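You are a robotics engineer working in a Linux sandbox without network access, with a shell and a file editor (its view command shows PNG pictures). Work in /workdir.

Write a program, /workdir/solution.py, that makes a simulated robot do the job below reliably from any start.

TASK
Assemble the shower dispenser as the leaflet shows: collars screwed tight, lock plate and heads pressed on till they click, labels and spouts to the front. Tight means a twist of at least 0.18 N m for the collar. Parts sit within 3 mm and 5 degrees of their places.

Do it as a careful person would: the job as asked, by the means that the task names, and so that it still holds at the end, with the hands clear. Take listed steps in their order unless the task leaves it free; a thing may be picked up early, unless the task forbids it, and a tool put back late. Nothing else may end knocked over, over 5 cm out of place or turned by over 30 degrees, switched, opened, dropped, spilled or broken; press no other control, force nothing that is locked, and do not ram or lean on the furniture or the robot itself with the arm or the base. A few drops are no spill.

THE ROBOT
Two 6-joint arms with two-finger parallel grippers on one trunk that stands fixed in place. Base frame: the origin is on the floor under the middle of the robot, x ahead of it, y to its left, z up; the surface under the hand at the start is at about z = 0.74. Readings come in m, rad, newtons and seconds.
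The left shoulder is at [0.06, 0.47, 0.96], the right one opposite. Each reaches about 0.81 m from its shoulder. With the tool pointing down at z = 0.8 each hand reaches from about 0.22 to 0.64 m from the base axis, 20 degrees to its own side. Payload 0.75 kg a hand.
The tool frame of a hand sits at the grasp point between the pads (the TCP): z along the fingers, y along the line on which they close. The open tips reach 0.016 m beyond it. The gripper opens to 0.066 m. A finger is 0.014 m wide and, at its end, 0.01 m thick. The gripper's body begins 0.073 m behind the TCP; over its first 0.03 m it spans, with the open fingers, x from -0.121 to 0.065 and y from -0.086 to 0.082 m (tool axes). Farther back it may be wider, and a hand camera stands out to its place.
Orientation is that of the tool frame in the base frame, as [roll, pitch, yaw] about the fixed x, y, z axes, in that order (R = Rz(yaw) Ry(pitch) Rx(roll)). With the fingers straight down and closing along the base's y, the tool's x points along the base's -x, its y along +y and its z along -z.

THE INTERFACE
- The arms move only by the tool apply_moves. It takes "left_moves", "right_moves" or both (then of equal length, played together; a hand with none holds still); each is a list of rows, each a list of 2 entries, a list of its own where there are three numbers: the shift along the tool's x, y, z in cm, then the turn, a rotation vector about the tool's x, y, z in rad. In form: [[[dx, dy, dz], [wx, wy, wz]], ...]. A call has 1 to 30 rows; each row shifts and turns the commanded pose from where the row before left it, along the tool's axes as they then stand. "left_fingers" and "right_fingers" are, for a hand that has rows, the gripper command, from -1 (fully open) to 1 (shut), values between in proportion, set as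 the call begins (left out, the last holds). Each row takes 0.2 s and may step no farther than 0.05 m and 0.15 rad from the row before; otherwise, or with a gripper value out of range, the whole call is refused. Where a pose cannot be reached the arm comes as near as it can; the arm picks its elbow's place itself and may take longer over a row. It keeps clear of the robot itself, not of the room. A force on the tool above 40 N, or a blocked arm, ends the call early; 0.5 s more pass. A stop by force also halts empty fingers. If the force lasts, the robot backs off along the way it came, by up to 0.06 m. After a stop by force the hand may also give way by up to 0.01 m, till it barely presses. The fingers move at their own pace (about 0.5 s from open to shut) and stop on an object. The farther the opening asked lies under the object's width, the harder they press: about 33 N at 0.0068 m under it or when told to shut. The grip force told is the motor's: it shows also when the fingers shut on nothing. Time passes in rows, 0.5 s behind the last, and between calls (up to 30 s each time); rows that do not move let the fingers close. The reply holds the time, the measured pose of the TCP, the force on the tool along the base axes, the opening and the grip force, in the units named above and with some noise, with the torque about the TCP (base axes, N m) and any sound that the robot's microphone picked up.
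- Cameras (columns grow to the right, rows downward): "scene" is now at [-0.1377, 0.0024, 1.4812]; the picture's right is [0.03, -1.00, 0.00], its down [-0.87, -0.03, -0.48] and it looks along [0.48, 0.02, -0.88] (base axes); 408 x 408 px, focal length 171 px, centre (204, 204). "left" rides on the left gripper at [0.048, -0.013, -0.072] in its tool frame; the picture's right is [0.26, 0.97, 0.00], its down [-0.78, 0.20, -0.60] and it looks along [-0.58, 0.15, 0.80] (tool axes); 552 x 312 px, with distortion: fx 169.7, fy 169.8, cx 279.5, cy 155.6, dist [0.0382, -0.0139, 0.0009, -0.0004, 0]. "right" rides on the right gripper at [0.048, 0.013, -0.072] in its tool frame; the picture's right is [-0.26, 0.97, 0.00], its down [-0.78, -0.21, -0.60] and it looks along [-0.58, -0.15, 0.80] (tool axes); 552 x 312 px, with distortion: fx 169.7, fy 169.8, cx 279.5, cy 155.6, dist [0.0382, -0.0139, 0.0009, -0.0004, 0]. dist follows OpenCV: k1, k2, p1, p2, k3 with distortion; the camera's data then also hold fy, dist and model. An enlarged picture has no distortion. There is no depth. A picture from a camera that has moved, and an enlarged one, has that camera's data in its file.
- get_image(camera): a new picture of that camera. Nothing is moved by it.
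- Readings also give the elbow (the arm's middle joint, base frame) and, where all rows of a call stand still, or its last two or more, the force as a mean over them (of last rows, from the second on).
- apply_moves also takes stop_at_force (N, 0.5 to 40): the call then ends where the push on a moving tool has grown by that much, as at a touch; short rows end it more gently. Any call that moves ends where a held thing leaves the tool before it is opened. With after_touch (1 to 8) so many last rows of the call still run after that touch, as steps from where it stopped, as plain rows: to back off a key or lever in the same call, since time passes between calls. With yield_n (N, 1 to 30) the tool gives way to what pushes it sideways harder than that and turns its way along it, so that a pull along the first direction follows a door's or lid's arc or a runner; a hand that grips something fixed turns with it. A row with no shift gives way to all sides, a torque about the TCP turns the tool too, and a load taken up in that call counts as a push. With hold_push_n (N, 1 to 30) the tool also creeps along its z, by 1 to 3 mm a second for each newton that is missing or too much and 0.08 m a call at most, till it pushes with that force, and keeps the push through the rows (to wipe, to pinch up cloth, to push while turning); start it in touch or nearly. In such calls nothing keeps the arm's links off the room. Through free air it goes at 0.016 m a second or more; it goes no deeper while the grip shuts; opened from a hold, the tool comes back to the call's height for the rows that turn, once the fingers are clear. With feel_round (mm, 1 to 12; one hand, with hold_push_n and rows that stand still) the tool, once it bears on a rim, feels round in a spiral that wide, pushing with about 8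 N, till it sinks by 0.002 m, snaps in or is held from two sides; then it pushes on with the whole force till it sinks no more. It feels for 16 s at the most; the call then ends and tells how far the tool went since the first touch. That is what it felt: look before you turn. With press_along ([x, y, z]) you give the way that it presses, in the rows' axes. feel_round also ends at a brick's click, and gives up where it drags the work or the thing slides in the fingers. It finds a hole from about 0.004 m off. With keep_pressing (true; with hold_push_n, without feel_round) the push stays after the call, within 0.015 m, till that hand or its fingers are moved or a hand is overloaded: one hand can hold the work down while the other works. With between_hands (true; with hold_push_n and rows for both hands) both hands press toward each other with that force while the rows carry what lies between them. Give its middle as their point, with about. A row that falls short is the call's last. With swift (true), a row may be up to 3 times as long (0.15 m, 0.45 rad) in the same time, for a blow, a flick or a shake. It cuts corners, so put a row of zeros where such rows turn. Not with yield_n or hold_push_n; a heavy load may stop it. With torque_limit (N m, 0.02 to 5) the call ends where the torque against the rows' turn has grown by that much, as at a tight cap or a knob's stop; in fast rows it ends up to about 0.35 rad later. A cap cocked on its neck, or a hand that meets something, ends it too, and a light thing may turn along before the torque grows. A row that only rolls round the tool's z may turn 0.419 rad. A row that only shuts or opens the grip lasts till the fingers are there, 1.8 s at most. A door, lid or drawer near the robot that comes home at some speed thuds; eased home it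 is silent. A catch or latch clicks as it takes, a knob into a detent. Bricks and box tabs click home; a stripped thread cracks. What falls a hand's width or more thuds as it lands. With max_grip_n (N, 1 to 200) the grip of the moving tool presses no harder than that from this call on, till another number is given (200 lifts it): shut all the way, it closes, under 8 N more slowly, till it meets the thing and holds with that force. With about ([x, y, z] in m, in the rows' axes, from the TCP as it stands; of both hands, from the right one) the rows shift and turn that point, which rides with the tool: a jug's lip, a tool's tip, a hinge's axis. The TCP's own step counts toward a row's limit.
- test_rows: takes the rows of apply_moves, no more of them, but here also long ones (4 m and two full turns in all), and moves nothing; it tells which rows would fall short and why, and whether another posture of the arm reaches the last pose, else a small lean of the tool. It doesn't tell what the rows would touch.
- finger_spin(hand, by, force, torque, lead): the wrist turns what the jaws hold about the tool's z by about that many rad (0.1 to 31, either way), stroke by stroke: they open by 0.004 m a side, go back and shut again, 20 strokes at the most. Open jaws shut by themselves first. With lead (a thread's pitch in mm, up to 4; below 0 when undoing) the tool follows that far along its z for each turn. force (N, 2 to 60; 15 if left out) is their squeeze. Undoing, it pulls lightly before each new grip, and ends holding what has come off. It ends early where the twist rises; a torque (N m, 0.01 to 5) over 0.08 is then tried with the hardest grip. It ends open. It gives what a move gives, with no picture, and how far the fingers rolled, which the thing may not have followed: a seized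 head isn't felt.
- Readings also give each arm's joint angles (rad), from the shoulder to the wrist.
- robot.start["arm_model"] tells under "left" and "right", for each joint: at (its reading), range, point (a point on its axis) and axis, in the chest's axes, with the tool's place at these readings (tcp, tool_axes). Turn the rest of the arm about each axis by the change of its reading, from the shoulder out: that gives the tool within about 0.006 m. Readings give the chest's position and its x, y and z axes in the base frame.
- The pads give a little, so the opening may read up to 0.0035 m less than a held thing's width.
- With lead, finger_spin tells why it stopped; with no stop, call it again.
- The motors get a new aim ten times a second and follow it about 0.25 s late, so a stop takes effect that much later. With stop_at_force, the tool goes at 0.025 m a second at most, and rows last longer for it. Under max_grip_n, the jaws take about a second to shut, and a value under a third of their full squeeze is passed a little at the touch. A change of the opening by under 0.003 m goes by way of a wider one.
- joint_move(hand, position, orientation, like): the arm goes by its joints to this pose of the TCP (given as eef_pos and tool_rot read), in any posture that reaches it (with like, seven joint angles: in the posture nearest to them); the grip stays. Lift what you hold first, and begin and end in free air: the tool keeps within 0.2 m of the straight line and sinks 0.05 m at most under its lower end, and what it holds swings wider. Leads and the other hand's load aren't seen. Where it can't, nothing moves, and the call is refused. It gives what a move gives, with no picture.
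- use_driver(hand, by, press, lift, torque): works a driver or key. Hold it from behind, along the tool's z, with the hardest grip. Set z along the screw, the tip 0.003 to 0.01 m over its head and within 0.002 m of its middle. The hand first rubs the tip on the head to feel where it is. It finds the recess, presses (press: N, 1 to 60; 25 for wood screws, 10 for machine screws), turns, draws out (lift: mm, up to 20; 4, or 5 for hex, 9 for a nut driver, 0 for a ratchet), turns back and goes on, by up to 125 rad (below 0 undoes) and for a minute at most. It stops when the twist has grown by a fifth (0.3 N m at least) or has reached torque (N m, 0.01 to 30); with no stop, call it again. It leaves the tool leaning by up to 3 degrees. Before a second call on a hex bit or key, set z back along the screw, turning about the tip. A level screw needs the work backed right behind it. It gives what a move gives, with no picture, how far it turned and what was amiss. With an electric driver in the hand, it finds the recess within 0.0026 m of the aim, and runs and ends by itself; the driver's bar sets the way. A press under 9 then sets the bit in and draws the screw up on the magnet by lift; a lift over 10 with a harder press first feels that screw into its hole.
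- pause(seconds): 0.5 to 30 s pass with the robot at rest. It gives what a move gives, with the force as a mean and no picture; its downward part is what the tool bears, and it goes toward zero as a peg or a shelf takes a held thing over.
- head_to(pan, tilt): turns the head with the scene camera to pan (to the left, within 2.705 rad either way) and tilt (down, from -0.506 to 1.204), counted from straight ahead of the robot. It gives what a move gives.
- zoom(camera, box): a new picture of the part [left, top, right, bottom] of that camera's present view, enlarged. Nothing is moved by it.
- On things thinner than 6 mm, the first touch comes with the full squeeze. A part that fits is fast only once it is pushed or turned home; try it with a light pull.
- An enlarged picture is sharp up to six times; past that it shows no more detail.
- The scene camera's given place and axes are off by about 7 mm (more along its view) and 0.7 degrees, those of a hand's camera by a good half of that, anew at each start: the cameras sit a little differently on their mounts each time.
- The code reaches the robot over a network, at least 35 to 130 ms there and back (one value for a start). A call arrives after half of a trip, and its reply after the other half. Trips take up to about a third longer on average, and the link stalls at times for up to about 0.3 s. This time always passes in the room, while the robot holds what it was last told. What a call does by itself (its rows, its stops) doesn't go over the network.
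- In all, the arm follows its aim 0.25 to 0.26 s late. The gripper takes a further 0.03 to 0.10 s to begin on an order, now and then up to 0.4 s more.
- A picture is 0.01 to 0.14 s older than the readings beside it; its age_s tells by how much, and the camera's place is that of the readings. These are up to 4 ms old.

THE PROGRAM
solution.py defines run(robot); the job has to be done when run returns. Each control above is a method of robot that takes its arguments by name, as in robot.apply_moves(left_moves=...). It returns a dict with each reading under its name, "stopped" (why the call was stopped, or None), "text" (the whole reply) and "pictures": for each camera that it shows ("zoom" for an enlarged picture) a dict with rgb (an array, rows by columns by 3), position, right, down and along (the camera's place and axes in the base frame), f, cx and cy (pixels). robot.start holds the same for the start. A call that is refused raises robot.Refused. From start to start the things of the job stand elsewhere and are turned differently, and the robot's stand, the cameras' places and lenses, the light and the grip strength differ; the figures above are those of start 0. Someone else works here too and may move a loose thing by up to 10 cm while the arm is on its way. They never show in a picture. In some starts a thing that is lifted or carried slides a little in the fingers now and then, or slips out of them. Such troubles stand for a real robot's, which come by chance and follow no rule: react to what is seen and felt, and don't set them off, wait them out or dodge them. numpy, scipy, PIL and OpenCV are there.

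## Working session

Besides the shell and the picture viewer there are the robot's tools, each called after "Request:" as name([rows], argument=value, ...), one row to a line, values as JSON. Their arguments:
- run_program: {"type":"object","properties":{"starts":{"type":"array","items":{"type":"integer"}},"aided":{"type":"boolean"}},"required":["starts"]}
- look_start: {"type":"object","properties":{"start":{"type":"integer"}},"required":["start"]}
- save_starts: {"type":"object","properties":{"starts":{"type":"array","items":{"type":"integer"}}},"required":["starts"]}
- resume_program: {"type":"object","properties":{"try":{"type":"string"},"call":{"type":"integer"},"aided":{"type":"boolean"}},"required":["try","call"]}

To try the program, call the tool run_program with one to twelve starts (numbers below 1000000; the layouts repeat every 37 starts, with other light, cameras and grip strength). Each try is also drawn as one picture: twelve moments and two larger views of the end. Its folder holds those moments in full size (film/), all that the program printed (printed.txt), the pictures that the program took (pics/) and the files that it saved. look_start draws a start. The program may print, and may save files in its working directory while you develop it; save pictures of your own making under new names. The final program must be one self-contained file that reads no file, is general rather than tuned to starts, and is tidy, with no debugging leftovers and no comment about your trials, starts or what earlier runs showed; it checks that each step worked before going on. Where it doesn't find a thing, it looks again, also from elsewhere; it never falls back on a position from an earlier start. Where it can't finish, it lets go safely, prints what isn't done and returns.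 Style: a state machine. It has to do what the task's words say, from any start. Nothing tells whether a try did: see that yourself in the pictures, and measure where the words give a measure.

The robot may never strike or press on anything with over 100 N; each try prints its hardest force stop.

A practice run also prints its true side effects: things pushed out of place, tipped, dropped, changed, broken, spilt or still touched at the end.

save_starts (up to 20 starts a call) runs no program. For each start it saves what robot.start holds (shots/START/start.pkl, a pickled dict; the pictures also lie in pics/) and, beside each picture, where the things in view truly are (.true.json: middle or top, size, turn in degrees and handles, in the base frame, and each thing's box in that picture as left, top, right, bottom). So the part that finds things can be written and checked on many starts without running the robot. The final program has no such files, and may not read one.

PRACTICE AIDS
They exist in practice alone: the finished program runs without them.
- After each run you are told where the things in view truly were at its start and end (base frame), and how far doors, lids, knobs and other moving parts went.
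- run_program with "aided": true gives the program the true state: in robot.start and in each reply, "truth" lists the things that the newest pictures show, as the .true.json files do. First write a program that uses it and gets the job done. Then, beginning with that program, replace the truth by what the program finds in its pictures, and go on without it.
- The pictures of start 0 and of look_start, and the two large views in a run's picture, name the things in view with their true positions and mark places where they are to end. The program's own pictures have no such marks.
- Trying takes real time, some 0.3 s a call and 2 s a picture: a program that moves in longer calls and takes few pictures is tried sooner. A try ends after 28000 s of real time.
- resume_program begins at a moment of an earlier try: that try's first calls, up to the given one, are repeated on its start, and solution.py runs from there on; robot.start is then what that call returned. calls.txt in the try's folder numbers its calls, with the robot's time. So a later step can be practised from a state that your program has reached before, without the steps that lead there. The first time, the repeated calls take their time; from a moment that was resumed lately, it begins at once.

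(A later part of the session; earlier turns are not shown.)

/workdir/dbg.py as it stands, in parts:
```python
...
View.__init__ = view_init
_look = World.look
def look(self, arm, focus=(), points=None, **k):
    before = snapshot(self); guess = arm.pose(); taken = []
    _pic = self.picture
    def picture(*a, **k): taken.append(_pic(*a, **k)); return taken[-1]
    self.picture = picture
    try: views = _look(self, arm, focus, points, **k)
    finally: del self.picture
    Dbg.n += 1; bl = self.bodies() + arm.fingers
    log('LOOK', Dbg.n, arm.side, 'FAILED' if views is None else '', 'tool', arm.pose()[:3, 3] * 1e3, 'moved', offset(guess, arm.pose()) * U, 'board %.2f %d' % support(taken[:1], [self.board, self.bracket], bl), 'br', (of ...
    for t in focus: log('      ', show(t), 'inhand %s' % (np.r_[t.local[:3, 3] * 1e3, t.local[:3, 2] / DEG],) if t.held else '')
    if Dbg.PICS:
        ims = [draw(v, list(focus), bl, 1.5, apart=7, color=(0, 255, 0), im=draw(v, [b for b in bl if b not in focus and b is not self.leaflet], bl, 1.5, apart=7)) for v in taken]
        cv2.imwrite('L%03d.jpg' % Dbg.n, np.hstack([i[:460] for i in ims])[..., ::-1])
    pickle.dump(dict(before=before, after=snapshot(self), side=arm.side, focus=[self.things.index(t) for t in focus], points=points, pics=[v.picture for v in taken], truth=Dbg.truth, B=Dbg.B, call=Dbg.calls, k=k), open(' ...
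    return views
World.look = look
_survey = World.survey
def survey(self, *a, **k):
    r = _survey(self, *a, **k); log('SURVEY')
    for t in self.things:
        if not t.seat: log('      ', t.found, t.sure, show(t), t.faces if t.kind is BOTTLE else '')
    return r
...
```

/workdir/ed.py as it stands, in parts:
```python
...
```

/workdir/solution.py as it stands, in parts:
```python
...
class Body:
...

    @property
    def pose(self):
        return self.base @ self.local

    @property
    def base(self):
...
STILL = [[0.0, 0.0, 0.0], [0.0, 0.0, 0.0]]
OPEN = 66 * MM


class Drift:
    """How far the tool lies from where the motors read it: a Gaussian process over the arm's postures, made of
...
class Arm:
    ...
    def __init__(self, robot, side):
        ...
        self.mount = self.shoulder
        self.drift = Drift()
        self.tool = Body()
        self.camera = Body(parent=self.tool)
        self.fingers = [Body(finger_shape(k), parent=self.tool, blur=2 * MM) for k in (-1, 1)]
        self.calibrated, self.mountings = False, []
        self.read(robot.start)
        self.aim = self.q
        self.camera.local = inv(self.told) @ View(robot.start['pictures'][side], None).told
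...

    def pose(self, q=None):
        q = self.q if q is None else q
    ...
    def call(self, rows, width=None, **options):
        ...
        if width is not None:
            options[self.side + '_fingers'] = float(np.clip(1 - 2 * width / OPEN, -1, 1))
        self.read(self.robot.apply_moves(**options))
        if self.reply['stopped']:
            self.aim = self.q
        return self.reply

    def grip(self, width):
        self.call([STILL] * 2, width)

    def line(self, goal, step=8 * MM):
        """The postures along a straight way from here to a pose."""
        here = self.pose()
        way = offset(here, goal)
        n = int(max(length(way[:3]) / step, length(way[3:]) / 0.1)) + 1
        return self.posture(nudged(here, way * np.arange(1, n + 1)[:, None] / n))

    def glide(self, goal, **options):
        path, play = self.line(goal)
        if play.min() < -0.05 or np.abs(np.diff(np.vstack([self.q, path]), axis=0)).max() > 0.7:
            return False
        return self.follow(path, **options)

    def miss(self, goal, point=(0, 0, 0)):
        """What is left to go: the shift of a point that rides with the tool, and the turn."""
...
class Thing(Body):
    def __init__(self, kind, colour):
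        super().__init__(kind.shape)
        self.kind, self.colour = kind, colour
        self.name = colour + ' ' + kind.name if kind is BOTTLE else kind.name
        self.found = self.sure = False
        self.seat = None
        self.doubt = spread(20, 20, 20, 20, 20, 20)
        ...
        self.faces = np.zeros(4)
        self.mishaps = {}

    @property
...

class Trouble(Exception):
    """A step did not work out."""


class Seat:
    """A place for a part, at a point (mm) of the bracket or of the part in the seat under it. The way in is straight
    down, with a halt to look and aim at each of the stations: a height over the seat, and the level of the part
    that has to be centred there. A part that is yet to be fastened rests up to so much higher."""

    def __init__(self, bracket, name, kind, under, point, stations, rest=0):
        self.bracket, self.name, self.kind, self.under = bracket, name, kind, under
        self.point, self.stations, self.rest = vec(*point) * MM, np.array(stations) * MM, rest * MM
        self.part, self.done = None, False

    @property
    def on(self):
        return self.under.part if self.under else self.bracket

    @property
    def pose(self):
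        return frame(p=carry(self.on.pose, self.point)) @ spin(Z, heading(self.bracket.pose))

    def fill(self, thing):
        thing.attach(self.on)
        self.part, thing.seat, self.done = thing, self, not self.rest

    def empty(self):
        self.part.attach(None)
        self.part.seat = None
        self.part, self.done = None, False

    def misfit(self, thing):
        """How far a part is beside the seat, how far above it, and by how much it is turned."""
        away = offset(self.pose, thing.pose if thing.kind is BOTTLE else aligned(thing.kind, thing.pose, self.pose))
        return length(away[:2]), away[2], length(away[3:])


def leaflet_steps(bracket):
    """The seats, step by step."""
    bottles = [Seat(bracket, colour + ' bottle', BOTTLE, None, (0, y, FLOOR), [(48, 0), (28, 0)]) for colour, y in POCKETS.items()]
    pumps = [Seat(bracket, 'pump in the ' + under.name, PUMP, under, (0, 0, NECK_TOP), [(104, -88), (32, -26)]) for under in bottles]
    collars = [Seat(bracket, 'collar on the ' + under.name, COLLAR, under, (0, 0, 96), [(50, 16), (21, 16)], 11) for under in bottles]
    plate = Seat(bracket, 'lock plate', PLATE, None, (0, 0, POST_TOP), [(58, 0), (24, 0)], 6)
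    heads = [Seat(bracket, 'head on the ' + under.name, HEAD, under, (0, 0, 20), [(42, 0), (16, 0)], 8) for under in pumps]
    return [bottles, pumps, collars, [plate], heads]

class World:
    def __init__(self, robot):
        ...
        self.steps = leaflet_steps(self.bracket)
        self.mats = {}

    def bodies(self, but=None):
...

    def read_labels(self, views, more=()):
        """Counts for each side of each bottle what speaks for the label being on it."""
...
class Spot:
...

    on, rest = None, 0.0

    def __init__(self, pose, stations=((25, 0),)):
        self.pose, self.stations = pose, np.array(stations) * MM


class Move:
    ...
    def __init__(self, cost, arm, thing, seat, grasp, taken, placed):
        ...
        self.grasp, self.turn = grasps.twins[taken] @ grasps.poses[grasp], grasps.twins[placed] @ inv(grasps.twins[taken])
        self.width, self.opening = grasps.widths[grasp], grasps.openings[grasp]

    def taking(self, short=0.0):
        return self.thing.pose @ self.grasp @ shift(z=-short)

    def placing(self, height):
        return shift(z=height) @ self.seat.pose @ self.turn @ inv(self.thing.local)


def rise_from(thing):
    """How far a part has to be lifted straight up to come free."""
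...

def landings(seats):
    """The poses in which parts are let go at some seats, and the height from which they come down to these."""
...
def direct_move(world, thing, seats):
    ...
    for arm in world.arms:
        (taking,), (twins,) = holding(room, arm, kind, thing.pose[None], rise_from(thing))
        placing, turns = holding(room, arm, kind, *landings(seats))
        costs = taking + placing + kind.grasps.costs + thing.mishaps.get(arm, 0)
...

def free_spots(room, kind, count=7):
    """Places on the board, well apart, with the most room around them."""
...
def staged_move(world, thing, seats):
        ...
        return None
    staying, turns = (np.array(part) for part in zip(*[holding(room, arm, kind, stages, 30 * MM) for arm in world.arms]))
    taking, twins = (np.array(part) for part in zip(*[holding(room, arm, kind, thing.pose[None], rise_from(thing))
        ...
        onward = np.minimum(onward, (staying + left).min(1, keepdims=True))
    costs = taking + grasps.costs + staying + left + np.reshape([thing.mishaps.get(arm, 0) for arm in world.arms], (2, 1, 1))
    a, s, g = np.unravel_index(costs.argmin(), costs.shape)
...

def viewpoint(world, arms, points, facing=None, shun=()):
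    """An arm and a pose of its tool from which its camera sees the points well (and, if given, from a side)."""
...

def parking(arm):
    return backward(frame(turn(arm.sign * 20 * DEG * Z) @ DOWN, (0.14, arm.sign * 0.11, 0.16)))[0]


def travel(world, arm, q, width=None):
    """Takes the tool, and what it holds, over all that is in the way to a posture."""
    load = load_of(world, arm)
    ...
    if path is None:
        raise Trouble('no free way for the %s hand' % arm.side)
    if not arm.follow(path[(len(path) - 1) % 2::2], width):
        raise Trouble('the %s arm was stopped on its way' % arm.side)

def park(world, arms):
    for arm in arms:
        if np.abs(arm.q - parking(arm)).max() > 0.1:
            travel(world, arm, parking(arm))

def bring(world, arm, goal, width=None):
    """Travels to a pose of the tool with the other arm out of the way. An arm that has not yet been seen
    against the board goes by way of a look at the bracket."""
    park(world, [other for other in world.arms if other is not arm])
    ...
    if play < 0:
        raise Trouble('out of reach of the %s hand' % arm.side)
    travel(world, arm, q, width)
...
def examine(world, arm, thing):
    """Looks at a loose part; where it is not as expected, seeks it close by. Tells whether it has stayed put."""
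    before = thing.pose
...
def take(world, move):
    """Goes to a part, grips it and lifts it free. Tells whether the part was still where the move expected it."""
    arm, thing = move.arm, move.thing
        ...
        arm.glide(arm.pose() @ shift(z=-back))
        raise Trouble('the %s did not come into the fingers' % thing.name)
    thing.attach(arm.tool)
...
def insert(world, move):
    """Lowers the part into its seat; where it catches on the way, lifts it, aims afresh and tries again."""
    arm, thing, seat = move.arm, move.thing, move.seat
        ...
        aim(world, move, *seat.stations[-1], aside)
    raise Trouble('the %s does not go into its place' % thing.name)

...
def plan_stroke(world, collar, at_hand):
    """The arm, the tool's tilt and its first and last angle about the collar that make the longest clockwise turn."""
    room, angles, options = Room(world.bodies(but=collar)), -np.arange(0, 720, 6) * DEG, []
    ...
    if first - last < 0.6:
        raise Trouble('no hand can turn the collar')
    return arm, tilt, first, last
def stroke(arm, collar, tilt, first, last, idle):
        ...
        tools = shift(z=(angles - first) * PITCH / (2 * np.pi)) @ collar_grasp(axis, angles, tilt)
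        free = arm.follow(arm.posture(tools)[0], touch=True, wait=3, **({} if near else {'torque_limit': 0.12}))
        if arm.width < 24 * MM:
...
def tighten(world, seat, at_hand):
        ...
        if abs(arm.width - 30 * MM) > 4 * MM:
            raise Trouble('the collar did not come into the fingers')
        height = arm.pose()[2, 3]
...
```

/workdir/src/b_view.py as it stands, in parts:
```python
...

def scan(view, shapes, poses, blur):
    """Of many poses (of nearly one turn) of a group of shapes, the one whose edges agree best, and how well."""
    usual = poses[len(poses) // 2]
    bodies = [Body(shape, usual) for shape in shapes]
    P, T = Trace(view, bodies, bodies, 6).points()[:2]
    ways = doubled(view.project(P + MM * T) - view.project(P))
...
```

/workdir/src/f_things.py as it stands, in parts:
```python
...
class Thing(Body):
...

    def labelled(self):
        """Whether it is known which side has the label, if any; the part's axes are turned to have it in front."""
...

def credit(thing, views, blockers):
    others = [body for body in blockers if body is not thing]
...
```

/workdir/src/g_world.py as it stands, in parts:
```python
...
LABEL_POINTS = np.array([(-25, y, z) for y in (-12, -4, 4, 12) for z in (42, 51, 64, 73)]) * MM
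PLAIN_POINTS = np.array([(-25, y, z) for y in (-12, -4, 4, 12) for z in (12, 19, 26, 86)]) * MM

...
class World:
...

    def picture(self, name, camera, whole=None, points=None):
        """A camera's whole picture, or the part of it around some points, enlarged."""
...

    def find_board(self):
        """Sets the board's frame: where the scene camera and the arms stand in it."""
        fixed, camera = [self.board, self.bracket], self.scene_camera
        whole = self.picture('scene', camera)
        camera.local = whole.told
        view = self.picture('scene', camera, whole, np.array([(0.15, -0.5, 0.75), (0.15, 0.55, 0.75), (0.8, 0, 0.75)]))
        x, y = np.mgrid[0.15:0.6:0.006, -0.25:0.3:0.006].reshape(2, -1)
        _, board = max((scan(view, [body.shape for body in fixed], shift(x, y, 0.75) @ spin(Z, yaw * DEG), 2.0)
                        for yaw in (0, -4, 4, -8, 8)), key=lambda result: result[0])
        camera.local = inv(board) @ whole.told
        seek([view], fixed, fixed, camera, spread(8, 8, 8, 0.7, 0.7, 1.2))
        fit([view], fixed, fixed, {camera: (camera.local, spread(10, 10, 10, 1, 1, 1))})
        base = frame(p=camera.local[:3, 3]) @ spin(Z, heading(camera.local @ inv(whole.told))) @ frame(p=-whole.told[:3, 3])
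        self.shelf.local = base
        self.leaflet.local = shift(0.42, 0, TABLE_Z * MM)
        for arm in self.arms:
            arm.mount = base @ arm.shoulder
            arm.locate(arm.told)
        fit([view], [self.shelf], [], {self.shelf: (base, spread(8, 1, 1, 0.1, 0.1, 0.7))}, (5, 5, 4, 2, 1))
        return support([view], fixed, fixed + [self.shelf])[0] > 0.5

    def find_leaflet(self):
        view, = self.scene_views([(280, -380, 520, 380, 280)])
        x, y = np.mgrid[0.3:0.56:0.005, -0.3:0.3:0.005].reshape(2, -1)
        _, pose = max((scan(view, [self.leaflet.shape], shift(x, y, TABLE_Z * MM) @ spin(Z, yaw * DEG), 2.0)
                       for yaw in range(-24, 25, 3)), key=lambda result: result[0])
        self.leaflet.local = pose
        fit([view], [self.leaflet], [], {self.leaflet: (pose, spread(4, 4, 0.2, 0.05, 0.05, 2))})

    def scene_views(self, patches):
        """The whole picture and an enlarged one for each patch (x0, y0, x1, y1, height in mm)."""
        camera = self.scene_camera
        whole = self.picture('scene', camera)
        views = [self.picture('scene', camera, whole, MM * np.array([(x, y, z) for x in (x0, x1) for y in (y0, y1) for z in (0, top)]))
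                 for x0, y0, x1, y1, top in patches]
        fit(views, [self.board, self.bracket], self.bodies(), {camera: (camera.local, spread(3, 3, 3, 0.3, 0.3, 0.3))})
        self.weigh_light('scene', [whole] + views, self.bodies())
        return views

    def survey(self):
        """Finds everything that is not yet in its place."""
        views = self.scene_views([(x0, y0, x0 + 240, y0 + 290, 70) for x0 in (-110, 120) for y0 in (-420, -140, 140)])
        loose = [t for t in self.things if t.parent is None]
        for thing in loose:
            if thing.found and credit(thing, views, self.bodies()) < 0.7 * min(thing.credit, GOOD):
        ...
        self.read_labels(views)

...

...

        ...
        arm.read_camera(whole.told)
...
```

```bash
cd /workdir; cp -r src bak/s2; cat > /tmp/e1.py <<'E'
from ed import *
sub('f', ('''    def labelled(self):''', '''    def prior(self):
        """Where the part is expected on what carries it, and how closely."""
        if self.seat and self.seat.done:
            return frame(p=self.seat.point) @ spin(Z, heading(self.local)), spread(0.7, 0.7, 0.4, 0.5, 0.5, 1)
        return self.local, self.doubt + spread(0.3, 0.1 if self.held else 0.3, 0.3, 0.3, 0.4, 0.3)

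    def labelled(self):'''),
('''def credit(thing, views, blockers):''', '''def relocate(mover, views, blockers, covariance):
    """Tries a pose farther off for a body with all that rides on it, and keeps it if it fits clearly better."""
    start, group = mover.local, [body for body in blockers if body.rides(mover)]
    before = support(views, group, blockers)[0]
    if before < 0.8:
        seek(views[-1:], group, blockers, mover, covariance)
        fit(views, group, blockers, {mover: (start, covariance)})
        if support(views, group, blockers)[0] > before + 0.06:
            return True
    mover.local = start
    return False


def credit(thing, views, blockers):'''))
between('g', '''    def look(self, arm''', None, '''    def look(self, arm, focus=(), points=None):
        """Takes a whole and an enlarged picture, and fits the tool's pose and the parts in focus to them."""
        whole = self.picture(arm.side, arm.camera)
        arm.read_camera(whole.told)
        tool, bracket, blockers = arm.tool, self.bracket, self.bodies() + arm.fingers
        expected, doubt = tool.local, arm.drift.doubt(arm.q) + spread(0.7, 0.7, 0.7, 0.3, 0.3, 0.3)
        things = [t for t in self.things if t in focus or (t.found and t.sure and not t.held)]
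        for wider in (1, 6):
            tool.local = expected
            seek([whole], [self.board, bracket] + [t for t in things if t.sure and not t.held], blockers, tool, wider * doubt)
            if support([whole], [self.board, bracket], blockers)[0] > 0.4:
                break
        if points is None and focus:
            points = carry(focus[0].pose, focus[0].kind.hull)
        views = [whole]
        if points is not None:
            views.append(self.picture(arm.side, arm.camera, whole, (points[:, None] + 9 * MM * CORNERS).reshape(-1, 3)))
        self.weigh_light(arm.side, views, blockers)
        priors = {thing: thing.prior() for thing in things}
        priors[bracket] = bracket.local, bracket.doubt + spread(0.3, 0.3, 0.01, 0.01, 0.01, 0.15)
        priors[tool] = expected, 4 * doubt
        before = {body: body.local for body in things + [bracket]}
        doubts = fit(views, [self.board, bracket] + things, blockers, priors)
        suspects = {thing: SLID if thing.held else thing.doubt + JOLTED for thing in focus}
        if not self.borne_out(bracket, [whole], blockers):
            suspects = {bracket: SHOVED}
        moved = {body: (body.local, wide) for body, wide in suspects.items() if relocate(body, views, blockers, wide)}
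        if moved:
            doubts = fit(views, [self.board, bracket] + things, blockers, {**priors, **moved})
        if not (self.borne_out(self.board, [whole], blockers) and self.borne_out(bracket, [whole], blockers)):
            tool.local = expected
            for body, local in before.items():
                body.local = local
            raise Trouble('the %s camera does not show the board and the bracket where they were' % arm.side)
        for body in before:
            body.doubt = doubts[body]
        arm.drift.learn(arm.q, offset(forward(arm.q)[0], inv(arm.mount) @ tool.local), doubts[tool])
        arm.locate(arm.told)
        for thing in focus:
            thing.credit = credit(thing, views[-1:], blockers)
        self.read_labels(views[-1:], arm.fingers)
        return views
''')
between('g', '''    def find_board(self):''', '''    def find_leaflet(self):''', '''    def find_board(self):
        """Sets the board's frame: where the scene camera and the arms stand in it."""
        fixed, camera = [self.board], self.scene_camera
        whole = self.picture('scene', camera)
        camera.local = whole.told
        view = self.picture('scene', camera, whole, np.array([(0.15, -0.5, 0.75), (0.15, 0.55, 0.75), (0.8, 0, 0.75)]))
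        x, y = np.mgrid[0.15:0.6:0.006, -0.25:0.3:0.006].reshape(2, -1)
        _, board = max((scan(view, [self.board.shape, self.bracket.shape], shift(x, y, 0.75) @ spin(Z, yaw * DEG), 2.0)
                        for yaw in (0, -4, 4, -8, 8)), key=lambda result: result[0])
        camera.local = inv(board) @ whole.told
        seek([view], fixed, fixed, camera, spread(8, 8, 8, 0.7, 0.7, 1.2))
        fit([view], fixed, fixed, {camera: (camera.local, spread(10, 10, 10, 1, 1, 1))})
        base = frame(p=camera.local[:3, 3]) @ spin(Z, heading(camera.local @ inv(whole.told))) @ frame(p=-whole.told[:3, 3])
        self.shelf.local = base
        self.leaflet.local = shift(0.42, 0, TABLE_Z * MM)
        for arm in self.arms:
            arm.mount = base @ arm.shoulder
            arm.locate(arm.told)
        fit([view], [self.shelf], [], {self.shelf: (base, spread(8, 1, 1, 0.1, 0.1, 0.7))}, (5, 5, 4, 2, 1))
        return support([view], fixed, fixed + [self.shelf, self.bracket])[0] > 0.45

    def find_bracket(self, views):
        """Seeks the bracket, with what is on it, within a hand's breadth or two of where it was."""
        bracket, blockers = self.bracket, self.bodies()
        group, start = [body for body in blockers if body.rides(bracket)], bracket.local
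        if not self.borne_out(bracket, views, blockers):
            view, = self.scene_views([(-130, -250, 150, 250, 120)])
            x, y = np.mgrid[-0.13:0.13:0.004, -0.13:0.13:0.004].reshape(2, -1)
            _, bracket.local = max((scan(view, group, shift(x, y) @ start @ spin(Z, yaw * DEG), 1.5)
                                    for yaw in range(-45, 46, 3)), key=lambda result: result[0])
        relocate(bracket, views, blockers, SHOVED / 9)
        fit(views, group, blockers, {bracket: (bracket.local, SHOVED / 25)})
        bracket.doubt = SHOVED / 100
        if not self.borne_out(bracket, views, blockers):
            bracket.local = start
            raise Trouble('the bracket is not to be seen')

''')
sub('g',
("scan(view, [self.board.shape, self.bracket.shape], shift(x, y, 0.75)", "scan(view, [self.board, self.bracket], shift(x, y, 0.75)"),
("scan(view, [self.leaflet.shape], shift", "scan(view, [self.leaflet], shift"),
('''PLAIN_POINTS =''', '''CORNERS = np.array(list(product((-1, 1), repeat=3)))
SLID, JOLTED, SHOVED = spread(4, 0.5, 4, 1.5, 8, 1.5), spread(3, 3, 2, 3, 3, 5), spread(12, 12, 0.05, 0.05, 0.05, 5)
PLAIN_POINTS ='''),
('''    def picture(self, name''', '''    def borne_out(self, body, views, blockers):
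        """Whether the views, if they show enough of it, agree with the place of a body and all that rides on it."""
        share, count = support(views, [other for other in blockers if other.rides(body)], blockers)
        return share > 0.35 or count < 50

    def picture(self, name'''),
("fit(views, [self.board, self.bracket], self.bodies(), {camera:", "fit(views, [self.board], self.bodies(), {camera:"),
('''        loose = [t for t in self.things if t.parent is None]
''', '''        if not self.borne_out(self.board, views, self.bodies()):
            return False
        self.find_bracket(views)
        loose = [t for t in self.things if t.parent is None]
'''),
('''        self.read_labels(views)

''', '''        self.read_labels(views)
        return True

'''),
('"""Finds everything that is not yet in its place."""', '"""Finds everything that is not yet in its place. Tells whether the board is still where it was."""'),
)
sub('b', ('''def scan(view, shapes, poses, blur):
    """Of many poses (of nearly one turn) of a group of shapes, the one whose edges agree best, and how well."""
    usual = poses[len(poses) // 2]
    bodies = [Body(shape, usual) for shape in shapes]
''', '''def scan(view, group, poses, blur):
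    """How well the edges of a group of bodies agree at the best of many poses of the first (of nearly one turn),
    and that pose."""
    usual = poses[len(poses) // 2]
    bodies = [Body(body.shape, usual @ inv(group[0].pose) @ body.pose) for body in group]
'''))
E
python /tmp/e1.py; time python t8.py 2>&1 | cut -c1-150 | head -70
```

```text
37 True [-4.57 -5.44  8.17  0.    0.01  0.07] 2.7 3.0 11.6 [ 8.55 -1.87 -0.23]
    green bottle 0.48 (array([-25.09,  -5.66,  20.37]), 83, 90, -39) 
38 True [22.94 13.03 13.23 -0.01 -0.    2.  ] 1.4 1.9 12.1 [ 5.22 -1.16  1.53]
39 True [11.95 -1.69  5.29  0.    0.01  0.11] 1.3 2.5 11.6 [11.86 -0.22  2.16]
    orange bottle 0.74 (array([ 0.9 , -1.55,  0.12]), 93, 90, 37) 
    pump 0.73 (array([2.84, 1.26, 0.28]), 3, 0, 0) 
40 True [ 1.77  2.29 -1.75  0.    0.   -0.02] 1.9 2.6 14.5 [ 6.26  0.24 -0.01]
    green bottle 0.69 (array([-1.32,  0.74,  0.38]), 89, 90, 7) 
    head 0.38 (array([130.2 , 612.12, -21.22]), 40, 0, -91) 
43 True [-0.31  5.85  2.05 -0.    0.01  0.06] 2.1 2.7 16.5 [ 9.98 -0.06 -1.34]
    orange bottle 0.64 (array([  0.99,   2.26, -10.53]), 93, 75, -10) 
45 True [ 4.46 -0.73 -8.05  0.   -0.02 -0.07] 2.1 2.9 14.8 [12.5   3.02 -1.18]
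46 True [-0.46 -5.2   1.8  -0.   -0.   -0.02] 2.3 2.9 15.1 [7.54 0.22 0.16]
48 True [-3.23  5.87  8.63 -0.    0.   -0.13] 1.8 2.5 12.4 [ 8.52 -2.84  0.1 ]
    green bottle 0.85 (array([ 2.33,  1.7 , -1.68]), 1, 0, 1) (array([-2., -3.,  0.,  0.]), 2)
    orange bottle 0.72 (array([ 1.52,  0.1 , -0.49]), 91, 90, -33) 
    head 0.43 (array([134.01, 643.69, -10.34]), 42, 0, 156) 
    head 0.32 (array([110.81, 696.03,   0.81]), 38, 0, -74) 
52 True [  6.36  -2.93 -12.59  -0.     0.    -0.06] 1.8 1.8 8.7 [11.57  2.   -1.64]
54 True [ 3.22 -5.7  -6.43 -0.01 -0.01 -0.05] 1.4 1.7 8.6 [7.96 0.31 0.58]
    green bottle 0.79 (array([ 0.11, -0.93,  1.13]), 91, 90, 39) 
    head 0.5 (array([115.13, 709.83, -20.31]), 50, 0, 101) 
55 True [ 0.75 -0.47 -4.76 -0.    0.   -0.21] 1.7 1.8 12.6 [ 8.11 -2.2   0.04]
    orange bottle 0.77 (array([ 1.93,  0.41, -1.51]), 91, 90, 38) 
58 True [ 0.96  9.7  -4.45 -0.    0.02 -0.18] 1.2 1.9 12.7 [ 8.23 -3.64  0.36]
    green bottle 0.63 (array([ 4.82, -0.58, -4.53]), 84, 64, -18) 
61 True [ 0.21 -2.   -0.9   0.    0.   -0.03] 1.5 2.4 11.4 [12.86  3.21 -1.43]
    head 0.48 (array([116.19, 708.29, -20.77]), 42, 0, 103) 
64 True [  7.4   -5.74 -14.91  -0.     0.01   0.06] 1.4 2.3 9.5 [ 8.05 -1.36  0.55]
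    head 0.37 (array([ 73.5 , 707.66,  -4.89]), 42, 21, -139) 
65 True [29.73 10.75  1.29  0.02 -0.01 -1.97] 1.2 1.8 8.2 [ 6.64  1.44 -1.24]
    green bottle 0.65 (array([-3.82, -1.67,  4.95]), 41, 51, 1) 
70 True [-0.27 -0.68  0.39 -0.01  0.    0.04] 1.2 1.6 7.9 [8.83 1.25 0.1 ]
real	4m14.812s
user	5m29.581s
sys	0m4.978s
```

```bash
cd /workdir; cat > t11.py <<'E'
from dev import *
ims=[]
for run in ('runs/012_start38','runs/013_start65','runs/013_start61'):
    d=pickle.load(open(run+'/log.pkl','rb'))
    st=dict(d['start'],pictures={h:[l['pic'] for l in d['log'] if l['cam']==h][0] for h in('left','right')})
    w=World(Replay(st,[l['pic'] for l in d['log'][:8]]))
    ok=w.find_board(); print(d['B'],offset(shift(*-d['B']),w.shelf.local)*U,offset(shift(*-d['B']),w.arms[0].mount@inv(w.arms[0].shoulder))*U,[(t['name'],t['yaw']) for t in d['truth'] if 'brack' in t['name']])
    ims.append(draw(View(d['log'][1]['pic'],w.scene_camera),[w.board,w.bracket,w.shelf],scale=1.6)[130:600])
grid(ims,3)
E
python t11.py
```

```text
[ 0.34 -0.06  0.75] [ 7.37 12.75  1.61 -0.    0.01  1.14] [ 4.72 12.75  1.59  0.    0.    0.94] [('dispenser bracket', -90.0)]
[0.34 0.04 0.75] [20.38  8.29  0.47 -0.   -0.02  0.17] [31.25  8.3   0.55  0.    0.   -0.03] [('dispenser bracket', -90.0)]
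[0.29 0.14 0.75] [ 0.17 -1.97 -0.65  0.    0.   -0.03] [-0.6  -1.97 -0.65  0.    0.    0.22] [('dispenser bracket', -90.0)]
```

View /workdir/v/a.png

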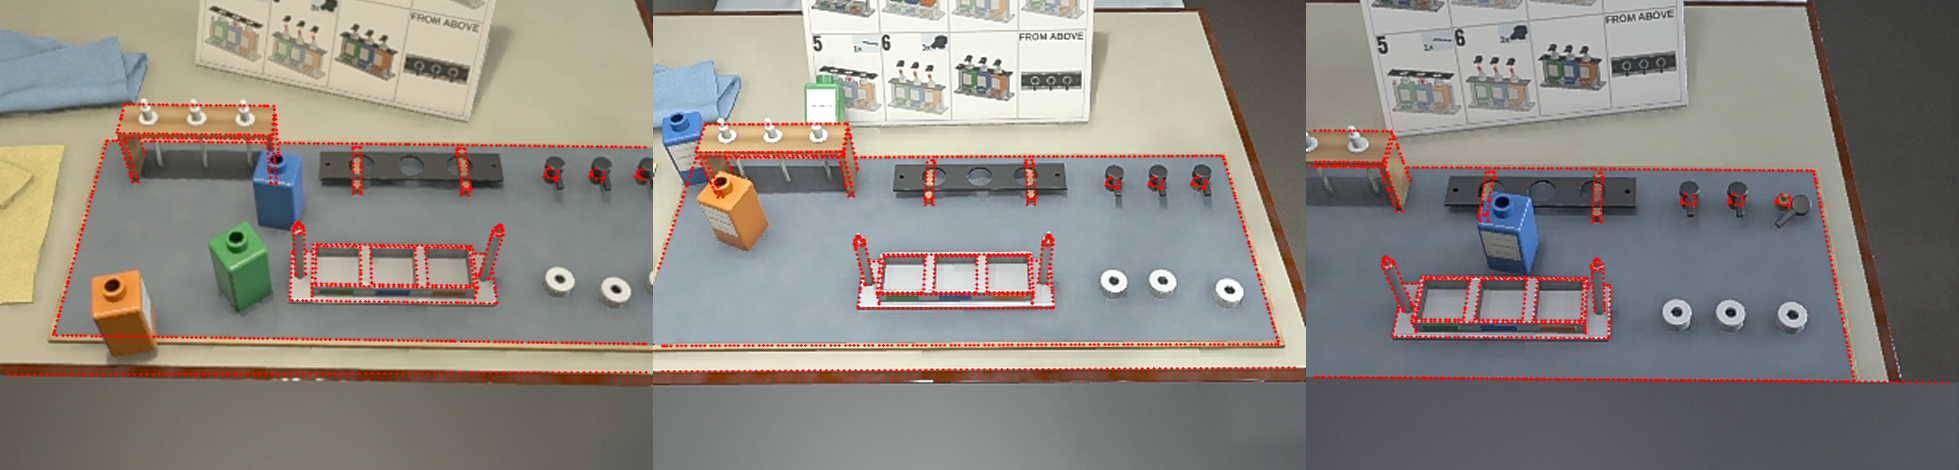

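```bash
cd /workdir; cat > /tmp/e1.py <<'E'
from ed import *
sub('g', ("fixed, camera = [self.board], self.scene_camera", "fixed, camera = [self.board, self.bracket], self.scene_camera"),
("scan(view, [self.board, self.bracket], shift(x, y, 0.75)", "scan(view, fixed, shift(x, y, 0.75)"),
("support([view], fixed, fixed + [self.shelf, self.bracket])[0] > 0.45", "support([view], [self.board], fixed + [self.shelf])[0] > 0.45"),
("fit(views, [self.board], self.bodies(), {camera:", "fit(views, [self.board, self.bracket], self.bodies(), {camera:"))
E
python /tmp/e1.py; cat > t11.py <<'E'
from dev import *
for run in SURVEY:
    d=pickle.load(open(run+'/log.pkl','rb'))
    st=dict(d['start'],pictures={h:[l['pic'] for l in d['log'] if l['cam']==h][0] for h in('left','right')})
    w=World(Replay(st,[l['pic'] for l in d['log'][:8]]))
    ok=w.find_board(); v=View(d['log'][1]['pic'],w.scene_camera); print(run[-2:],ok,d['B'],(offset(shift(*-d['B']),w.shelf.local)*U)[[0,5]],(offset(shift(*-d['B']),w.arms[0].mount@inv(w.arms[0].shoulder))*U)[[0,1,2,5]],support([v],[w.board],w.bodies()))
E
python t11.py
```

```text
37 True [ 0.29 -0.01  0.75] [-4.49  0.14] [-1.87 -7.67 13.73  0.53] (np.float64(0.629468562797971), 360)
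38 True [ 0.34 -0.06  0.75] [12.56  0.12] [8.86 7.85 5.5  1.19] (np.float64(0.656628154748727), 438)
39 True [0.34 0.09 0.75] [11.87  0.06] [ 7.33 -2.84  6.22  0.19] (np.float64(0.6175887732413918), 399)
40 True [ 0.4  -0.06  0.75] [2.68 0.12] [12.05  2.21  6.72  0.27] (np.float64(0.5013731311831217), 427)
43 True [0.4  0.09 0.75] [0.04 0.02] [-1.2   8.79  6.06 -0.34] (np.float64(0.6842909687165999), 410)
45 True [0.4  0.09 0.75] [9.28 0.84] [20.44 -1.85 -1.92  0.32] (np.float64(0.5570768100308227), 411)
46 True [ 0.29 -0.06  0.75] [-0.24  0.05] [ 8.05 -5.31  6.17 -0.22] (np.float64(0.6548424924097455), 325)
48 True [0.4  0.14 0.75] [-1.83  0.06] [ 1.92 -0.84 11.32  0.1 ] (np.float64(0.6736007297129365), 370)
52 True [ 0.4  -0.01  0.75] [6.46 0.12] [17.68 -4.49 -1.41 -0.14] (np.float64(0.48885942688442546), 445)
54 True [0.29 0.14 0.75] [3.46 0.01] [11.22 -5.67 -2.78 -0.9 ] (np.float64(0.6530071923015425), 273)
55 True [0.24 0.04 0.75] [ 1.99 -0.  ] [10.2  -3.08  1.31 -0.3 ] (np.float64(0.6848181323166179), 310)
58 True [ 0.4  -0.06  0.75] [ 0.88 -0.09] [ 0.19  8.45  2.33 -0.44] (np.float64(0.6460181149484657), 380)
61 True [0.29 0.14 0.75] [0.39 0.  ] [ 3.91 -1.41  2.47  0.23] (np.float64(0.6061787115603842), 285)
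64 True [0.34 0.04 0.75] [19.69  0.18] [15.99 -5.82 -5.14 -0.05] (np.float64(0.47809860991129643), 413)
65 True [0.34 0.04 0.75] [19.35  0.09] [20.95  6.99 -5.38 -0.07] (np.float64(0.6077032828163039), 458)
70 True [0.24 0.04 0.75] [-0.05  0.1 ] [ 3.67 -0.97  2.74 -0.45] (np.float64(0.5894671512451859), 324)
```

```bash
cd /workdir; cat > /tmp/e1.py <<'E'
from ed import *
sub('g', ('''class Trouble(Exception):
    """A step did not work out."""


''', ''),
("support([view], [self.board], fixed + [self.shelf])[0] > 0.45", "self.borne_out(self.board, [view], fixed + [self.shelf])"))
between('g', 'class Seat:', 'class World:', '''class Seat:
    """A place for a part, at a point (mm) of the bracket or of the part in the seat under it. The way in is straight
    down, with a halt to look and aim at each of the stations: a height over the seat, and the level of the part
    that has to be centred there. A part that is yet to be fastened rests higher by so much."""

    def __init__(self, bracket, name, kind, under, point, stations, rest=0):
        self.bracket, self.name, self.kind, self.under = bracket, name, kind, under
        self.point, self.stations, self.rest = vec(*point) * MM, np.array(stations) * MM, rest * MM
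        self.part, self.done = None, False

    @property
    def on(self):
        return self.under.part if self.under else self.bracket

    @property
    def pose(self):
        return frame(p=carry(self.on.pose, self.point)) @ spin(Z, heading(self.bracket.pose))

    def takes(self, thing):
        """Whether the seat is ready and meant for a part."""
        return not self.part and self.on and thing.kind is self.kind and (self.kind is not BOTTLE or thing.name == self.name)

    def fill(self, thing):
        thing.attach(self.on)
        self.part, thing.seat, self.done = thing, self, not self.rest

    def empty(self):
        self.part.attach(None)
        self.part.seat = None
        self.part, self.done = None, False

    def misfit(self, thing):
        """How far a part is beside the seat, how far above it, and by how much it is turned."""
        away = offset(self.pose, thing.pose if thing.kind is BOTTLE else aligned(thing.kind, thing.pose, self.pose))
        return length(away[:2]), away[2], length(away[3:])

    def holds(self, thing, fastened=False):
        aside, above, askew = self.misfit(thing)
        if self.rest and not fastened:
            return aside < 3 * MM and above < self.rest + 4.5 * MM and askew < (8 if self.kind is COLLAR else 4) * DEG
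        return aside < 2.3 * MM and above < 1.8 * MM and askew < 4 * DEG


def leaflet_steps(bracket):
    """The seats, step by step."""
    bottles = [Seat(bracket, colour + ' bottle', BOTTLE, None, (0, y, FLOOR), [(48, 0), (30, 0)]) for colour, y in POCKETS.items()]
    pumps = [Seat(bracket, 'pump in the ' + under.name, PUMP, under, (0, 0, NECK_TOP), [(104, -88), (32, -26)]) for under in bottles]
    collars = [Seat(bracket, 'collar on the ' + under.name, COLLAR, under, (0, 0, 96), [(50, 16), (21, 16)], 8) for under in bottles]
    plate = Seat(bracket, 'lock plate', PLATE, None, (0, 0, POST_TOP), [(58, 0), (24, 0)], 3)
    heads = [Seat(bracket, 'head on the ' + under.name, HEAD, under, (0, 0, 20), [(42, 0), (17, 0)], 4) for under in pumps]
    return [bottles, pumps, collars, [plate], heads]


''')
sub('g', ('''        self.mats = {}
''', '''        self.seats = sum(self.steps, [])
        self.mats, self.phantoms = {}, []
'''),
('''    def borne_out(self''', '''    def seat_under(self, thing):
        """The free seat in which a loose part seems to be, if any."""
        return next((seat for seat in self.seats if seat.takes(thing) and seat.holds(thing)), None)

    def borne_out(self'''))
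between('g', '''        loose = [t for t in self.things if t.parent is None]''', '''    def read_labels''', '''        loose = [t for t in self.things if t.parent is None]
        for thing in loose:
            if thing.found and credit(thing, views, self.bodies()) < 0.6 * min(thing.credit, GOOD):
                thing.found = thing.sure = False
        for thing in loose:
            if not thing.found:
                self.find(thing, views, thing.centre, 0.16)
                if thing.credit < GOOD:
                    self.find(thing, views, vec(0.15, 0, 0), 0.65, (thing.credit, thing.local))
                thing.sure = thing.credit > 0.7 and lean(thing.pose) < 3 * DEG
        self.read_labels(views)
        return True

    # ------------------------------------------------------------ through either camera

    def find(self, thing, views, near, within, rival=None):
        """Seeks a part afresh: on its holders, in its seats and lying loose. A rival pose has to be beaten.
        What the scene camera takes for a part where a closer look has shown none counts for less."""
        kind, fingers = thing.kind, [f for arm in self.arms if views[0].camera is arm.camera for f in arm.fingers]
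        blockers, results = self.bodies(but=thing) + fingers, [rival] if rival else []
        for home in kind.homes + [shift(z=seat.rest) @ seat.pose for seat in self.seats if seat.takes(thing)]:
            if length(home[:3, 3] - near) < within + 0.1 and not any(
                    t.kind is kind and length(t.pose[:3, 3] - home[:3, 3]) < 10 * MM for t in self.things if t in blockers):
                merit, pose = on_holder(thing, views, blockers, home)
                results.append((merit + 0.05 if merit > FAIR else 0.5 * merit, pose))
        if rival or max((merit for merit, _ in results), default=0) < 0.7:
            results += hunt(thing, views, blockers, near, within)
        for phantom in self.phantoms if not fingers else ():
            results = [(merit, pose) for merit, pose in results if merit > GOOD or length(kind.centre(pose) - phantom) > 30 * MM]
        thing.credit, pose = max(results, key=lambda result: result[0], default=(0, thing.local))
        thing.found, thing.doubt = thing.credit > 0.25, spread(2, 2, 2, 2, 2, 2)
        if thing.found:
            pose = aligned(kind, pose, thing.local)
            thing.faces *= apart(kind, pose, thing.local) < 8 * MM
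            thing.local = pose

''')
sub('f', ('''        super().__init__(kind.shape)
''', '''        super().__init__(kind.shape, kind.homes[len(kind.homes) // 2] if kind.homes else np.eye(4))
'''), ('''        self.mishaps = {}
''', '''        self.mishaps, self.eyes = {}, []
'''))
sub('d', ('''class Drift:''', '''class Trouble(Exception):
    """A step did not work out."""


class Drift:'''),
('''        self.calibrated, self.mountings = False, []
''', '''        self.calibrated, self.mountings = False, []
        self.shut, self.held_width, self.clicks = False, 0.0, 0
'''),
('''            options[self.side + '_fingers'] = float(np.clip(1 - 2 * width / OPEN, -1, 1))
        self.read(self.robot.apply_moves(**options))
        if self.reply['stopped']:
            self.aim = self.q
        return self.reply

    def grip(self, width):
        self.call([STILL] * 2, width)
''', '''            options[self.side + '_fingers'] = float(np.clip(1 - 2 * width / OPEN, -1, 1))
            self.shut, self.held_width = width == 0, 0.0
        self.read(self.robot.apply_moves(**options))
        self.clicks += 'click' in self.reply['text'].lower()
        if self.reply['stopped']:
            self.aim = self.q
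        if self.width < self.held_width - 3.5 * MM:
            self.held_width = self.width
            raise Trouble('the part has slipped in the %s hand' % self.side)
        return self.reply

    def grip(self, width):
        """Shuts the fingers, and tells whether they hold something of that width."""
        self.call([STILL] * 4, 0.0, max_grip_n=200)
        self.held_width = self.width
        return abs(self.width - width + 1.5 * MM) < 4 * MM

    def open(self, width):
        self.call([STILL] * 3, width)
'''),
('''    def miss(self, goal''', '''    def press(self, most):
        """Presses straight down, harder and harder, till something clicks; then eases off. Tells whether it did."""
        clicks, start = self.clicks, self.q
        tool, places, axes = forward(start)
        give = -np.cross(axes, tool[:3, 3] - places)[:, 2] / STIFFNESS
        for force in np.arange(6, most, 4):
            if self.clicks > clicks or not self.follow([start + force * give], touch=True, wait=1):
                break
        self.call(self.rows([self.aim, self.q]))
        self.aim = self.q
        return self.clicks > clicks

    def miss(self, goal'''),
('''OPEN = 66 * MM
''', '''OPEN = 66 * MM
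STIFFNESS = vec(200, 200, 200, 60, 60, 20)
'''))
sub('h', ('''        self.width, self.opening = grasps.widths[grasp], grasps.openings[grasp]
''', '''        self.width, self.opening = grasps.widths[grasp], grasps.openings[grasp]
        self.alike = length(offset(grasps.poses, grasps.poses[grasp]) * vec(20, 20, 20, 1, 1, 1)) < 0.3
        self.failures = 0

    def blame(self):
        """Makes this arm, and grasps like this one, less likely to be chosen for the part again."""
        self.failures += 1
        self.thing.mishaps[self.arm] = self.thing.mishaps.get(self.arm, 0) + 0.3 + 0.7 * self.alike
'''),
("np.reshape([thing.mishaps.get(arm, 0) for arm in world.arms], (2, 1, 1))", "[[thing.mishaps.get(arm, 0) + 0 * grasps.costs] for arm in world.arms]"),
("holding(room, arm, kind, thing.pose[None], rise_from(thing))\n        placing", "holding(room, arm, kind, thing.pose[None], rise_from(room, thing))\n        placing"),
("thing.pose[None], rise_from(thing))\n", "thing.pose[None], rise_from(room, thing))\n"),
('''    on, rest = None, 0.0

    def __init__(self, pose, stations=((25, 0),)):
        self.pose, self.stations = pose, np.array(stations) * MM
''', '''    on, rest, stations = None, 0.0, np.array([(25, 0)]) * MM

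    def __init__(self, pose):
        self.pose = pose
'''))
between('h', 'def rise_from', 'def landings', '''def rise_from(room, thing):
    """How far a part has to be lifted straight up to come free."""
    rises = np.arange(20, 111, 10) * MM
    free = room.gaps(carry(shift(z=rises) @ thing.pose, thing.kind.skin)).min(1) > 2 * MM
    return rises[free.argmax()] + 10 * MM


''')
between('h', 'def free_spots', '    staying, turns', '''def resting_places(room, kind, count=7):
    """Poses in which a part can be set down, at spots of the board that are well apart and have the most room."""
    spots = np.array([(x, y, 0) for x in range(-30, 171, 10) for y in range(-330, 331, 10)]) * MM
    space = room.gaps(spots[:, None] + np.outer((5, 30, 60, 90), Z) * MM, 120 * MM, 1.0).min(1)
    chosen = []
    while len(chosen) < count:
        chosen.append(spots[space.argmax()])
        space[length(spots - chosen[-1]) < 55 * MM] = -1
    poses = frame(p=np.array(chosen))[:, None, None] @ spin(Z, np.arange(0, 360, 20) * DEG)[:, None] @ kind.stands
    poses = kind.grounded((poses @ shift(*-kind.middle)).reshape(-1, 4, 4))
    return poses[room.gaps(carry(poses, kind.skin), dip=1.0).min(1) > 12 * MM]


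def spot_for(world, move):
    """The handiest spot for a part as it is held."""
    room, tool = Room(world.bodies(but=move.thing)), inv(move.thing.local)
    poses = resting_places(room, move.thing.kind, 12)
    costs = sum(room.strain(move.arm, tools, move.opening)
                for tools in (poses @ tool, shift(z=30 * MM) @ poses @ tool, poses @ tool @ shift(z=-45 * MM)))
    if costs.min(initial=NEVER) >= NEVER:
        raise Trouble('no spot to set the %s down' % move.thing.name)
    return Spot(poses[costs.argmin()])


def staged_move(world, thing, seats):
    """The first of the cheapest two or three moves that take a part to a seat by way of free spots."""
    room, kind, grasps = Room(world.bodies(but=thing)), thing.kind, thing.kind.grasps
    stages = resting_places(room, kind)
    if not len(stages):
        return direct_move(world, thing, seats)
''')
E
python /tmp/e1.py
cat > src/i_skills.py <<'E'
# ---------------------------------------------------------------- what the hands do


def load_of(world, arm):
    return next((thing for thing in world.things if thing.parent is arm.tool), None)


def parking(arm):
    return backward(frame(turn(arm.sign * 20 * DEG * Z) @ DOWN, (0.14, arm.sign * 0.11, 0.16)))[0]


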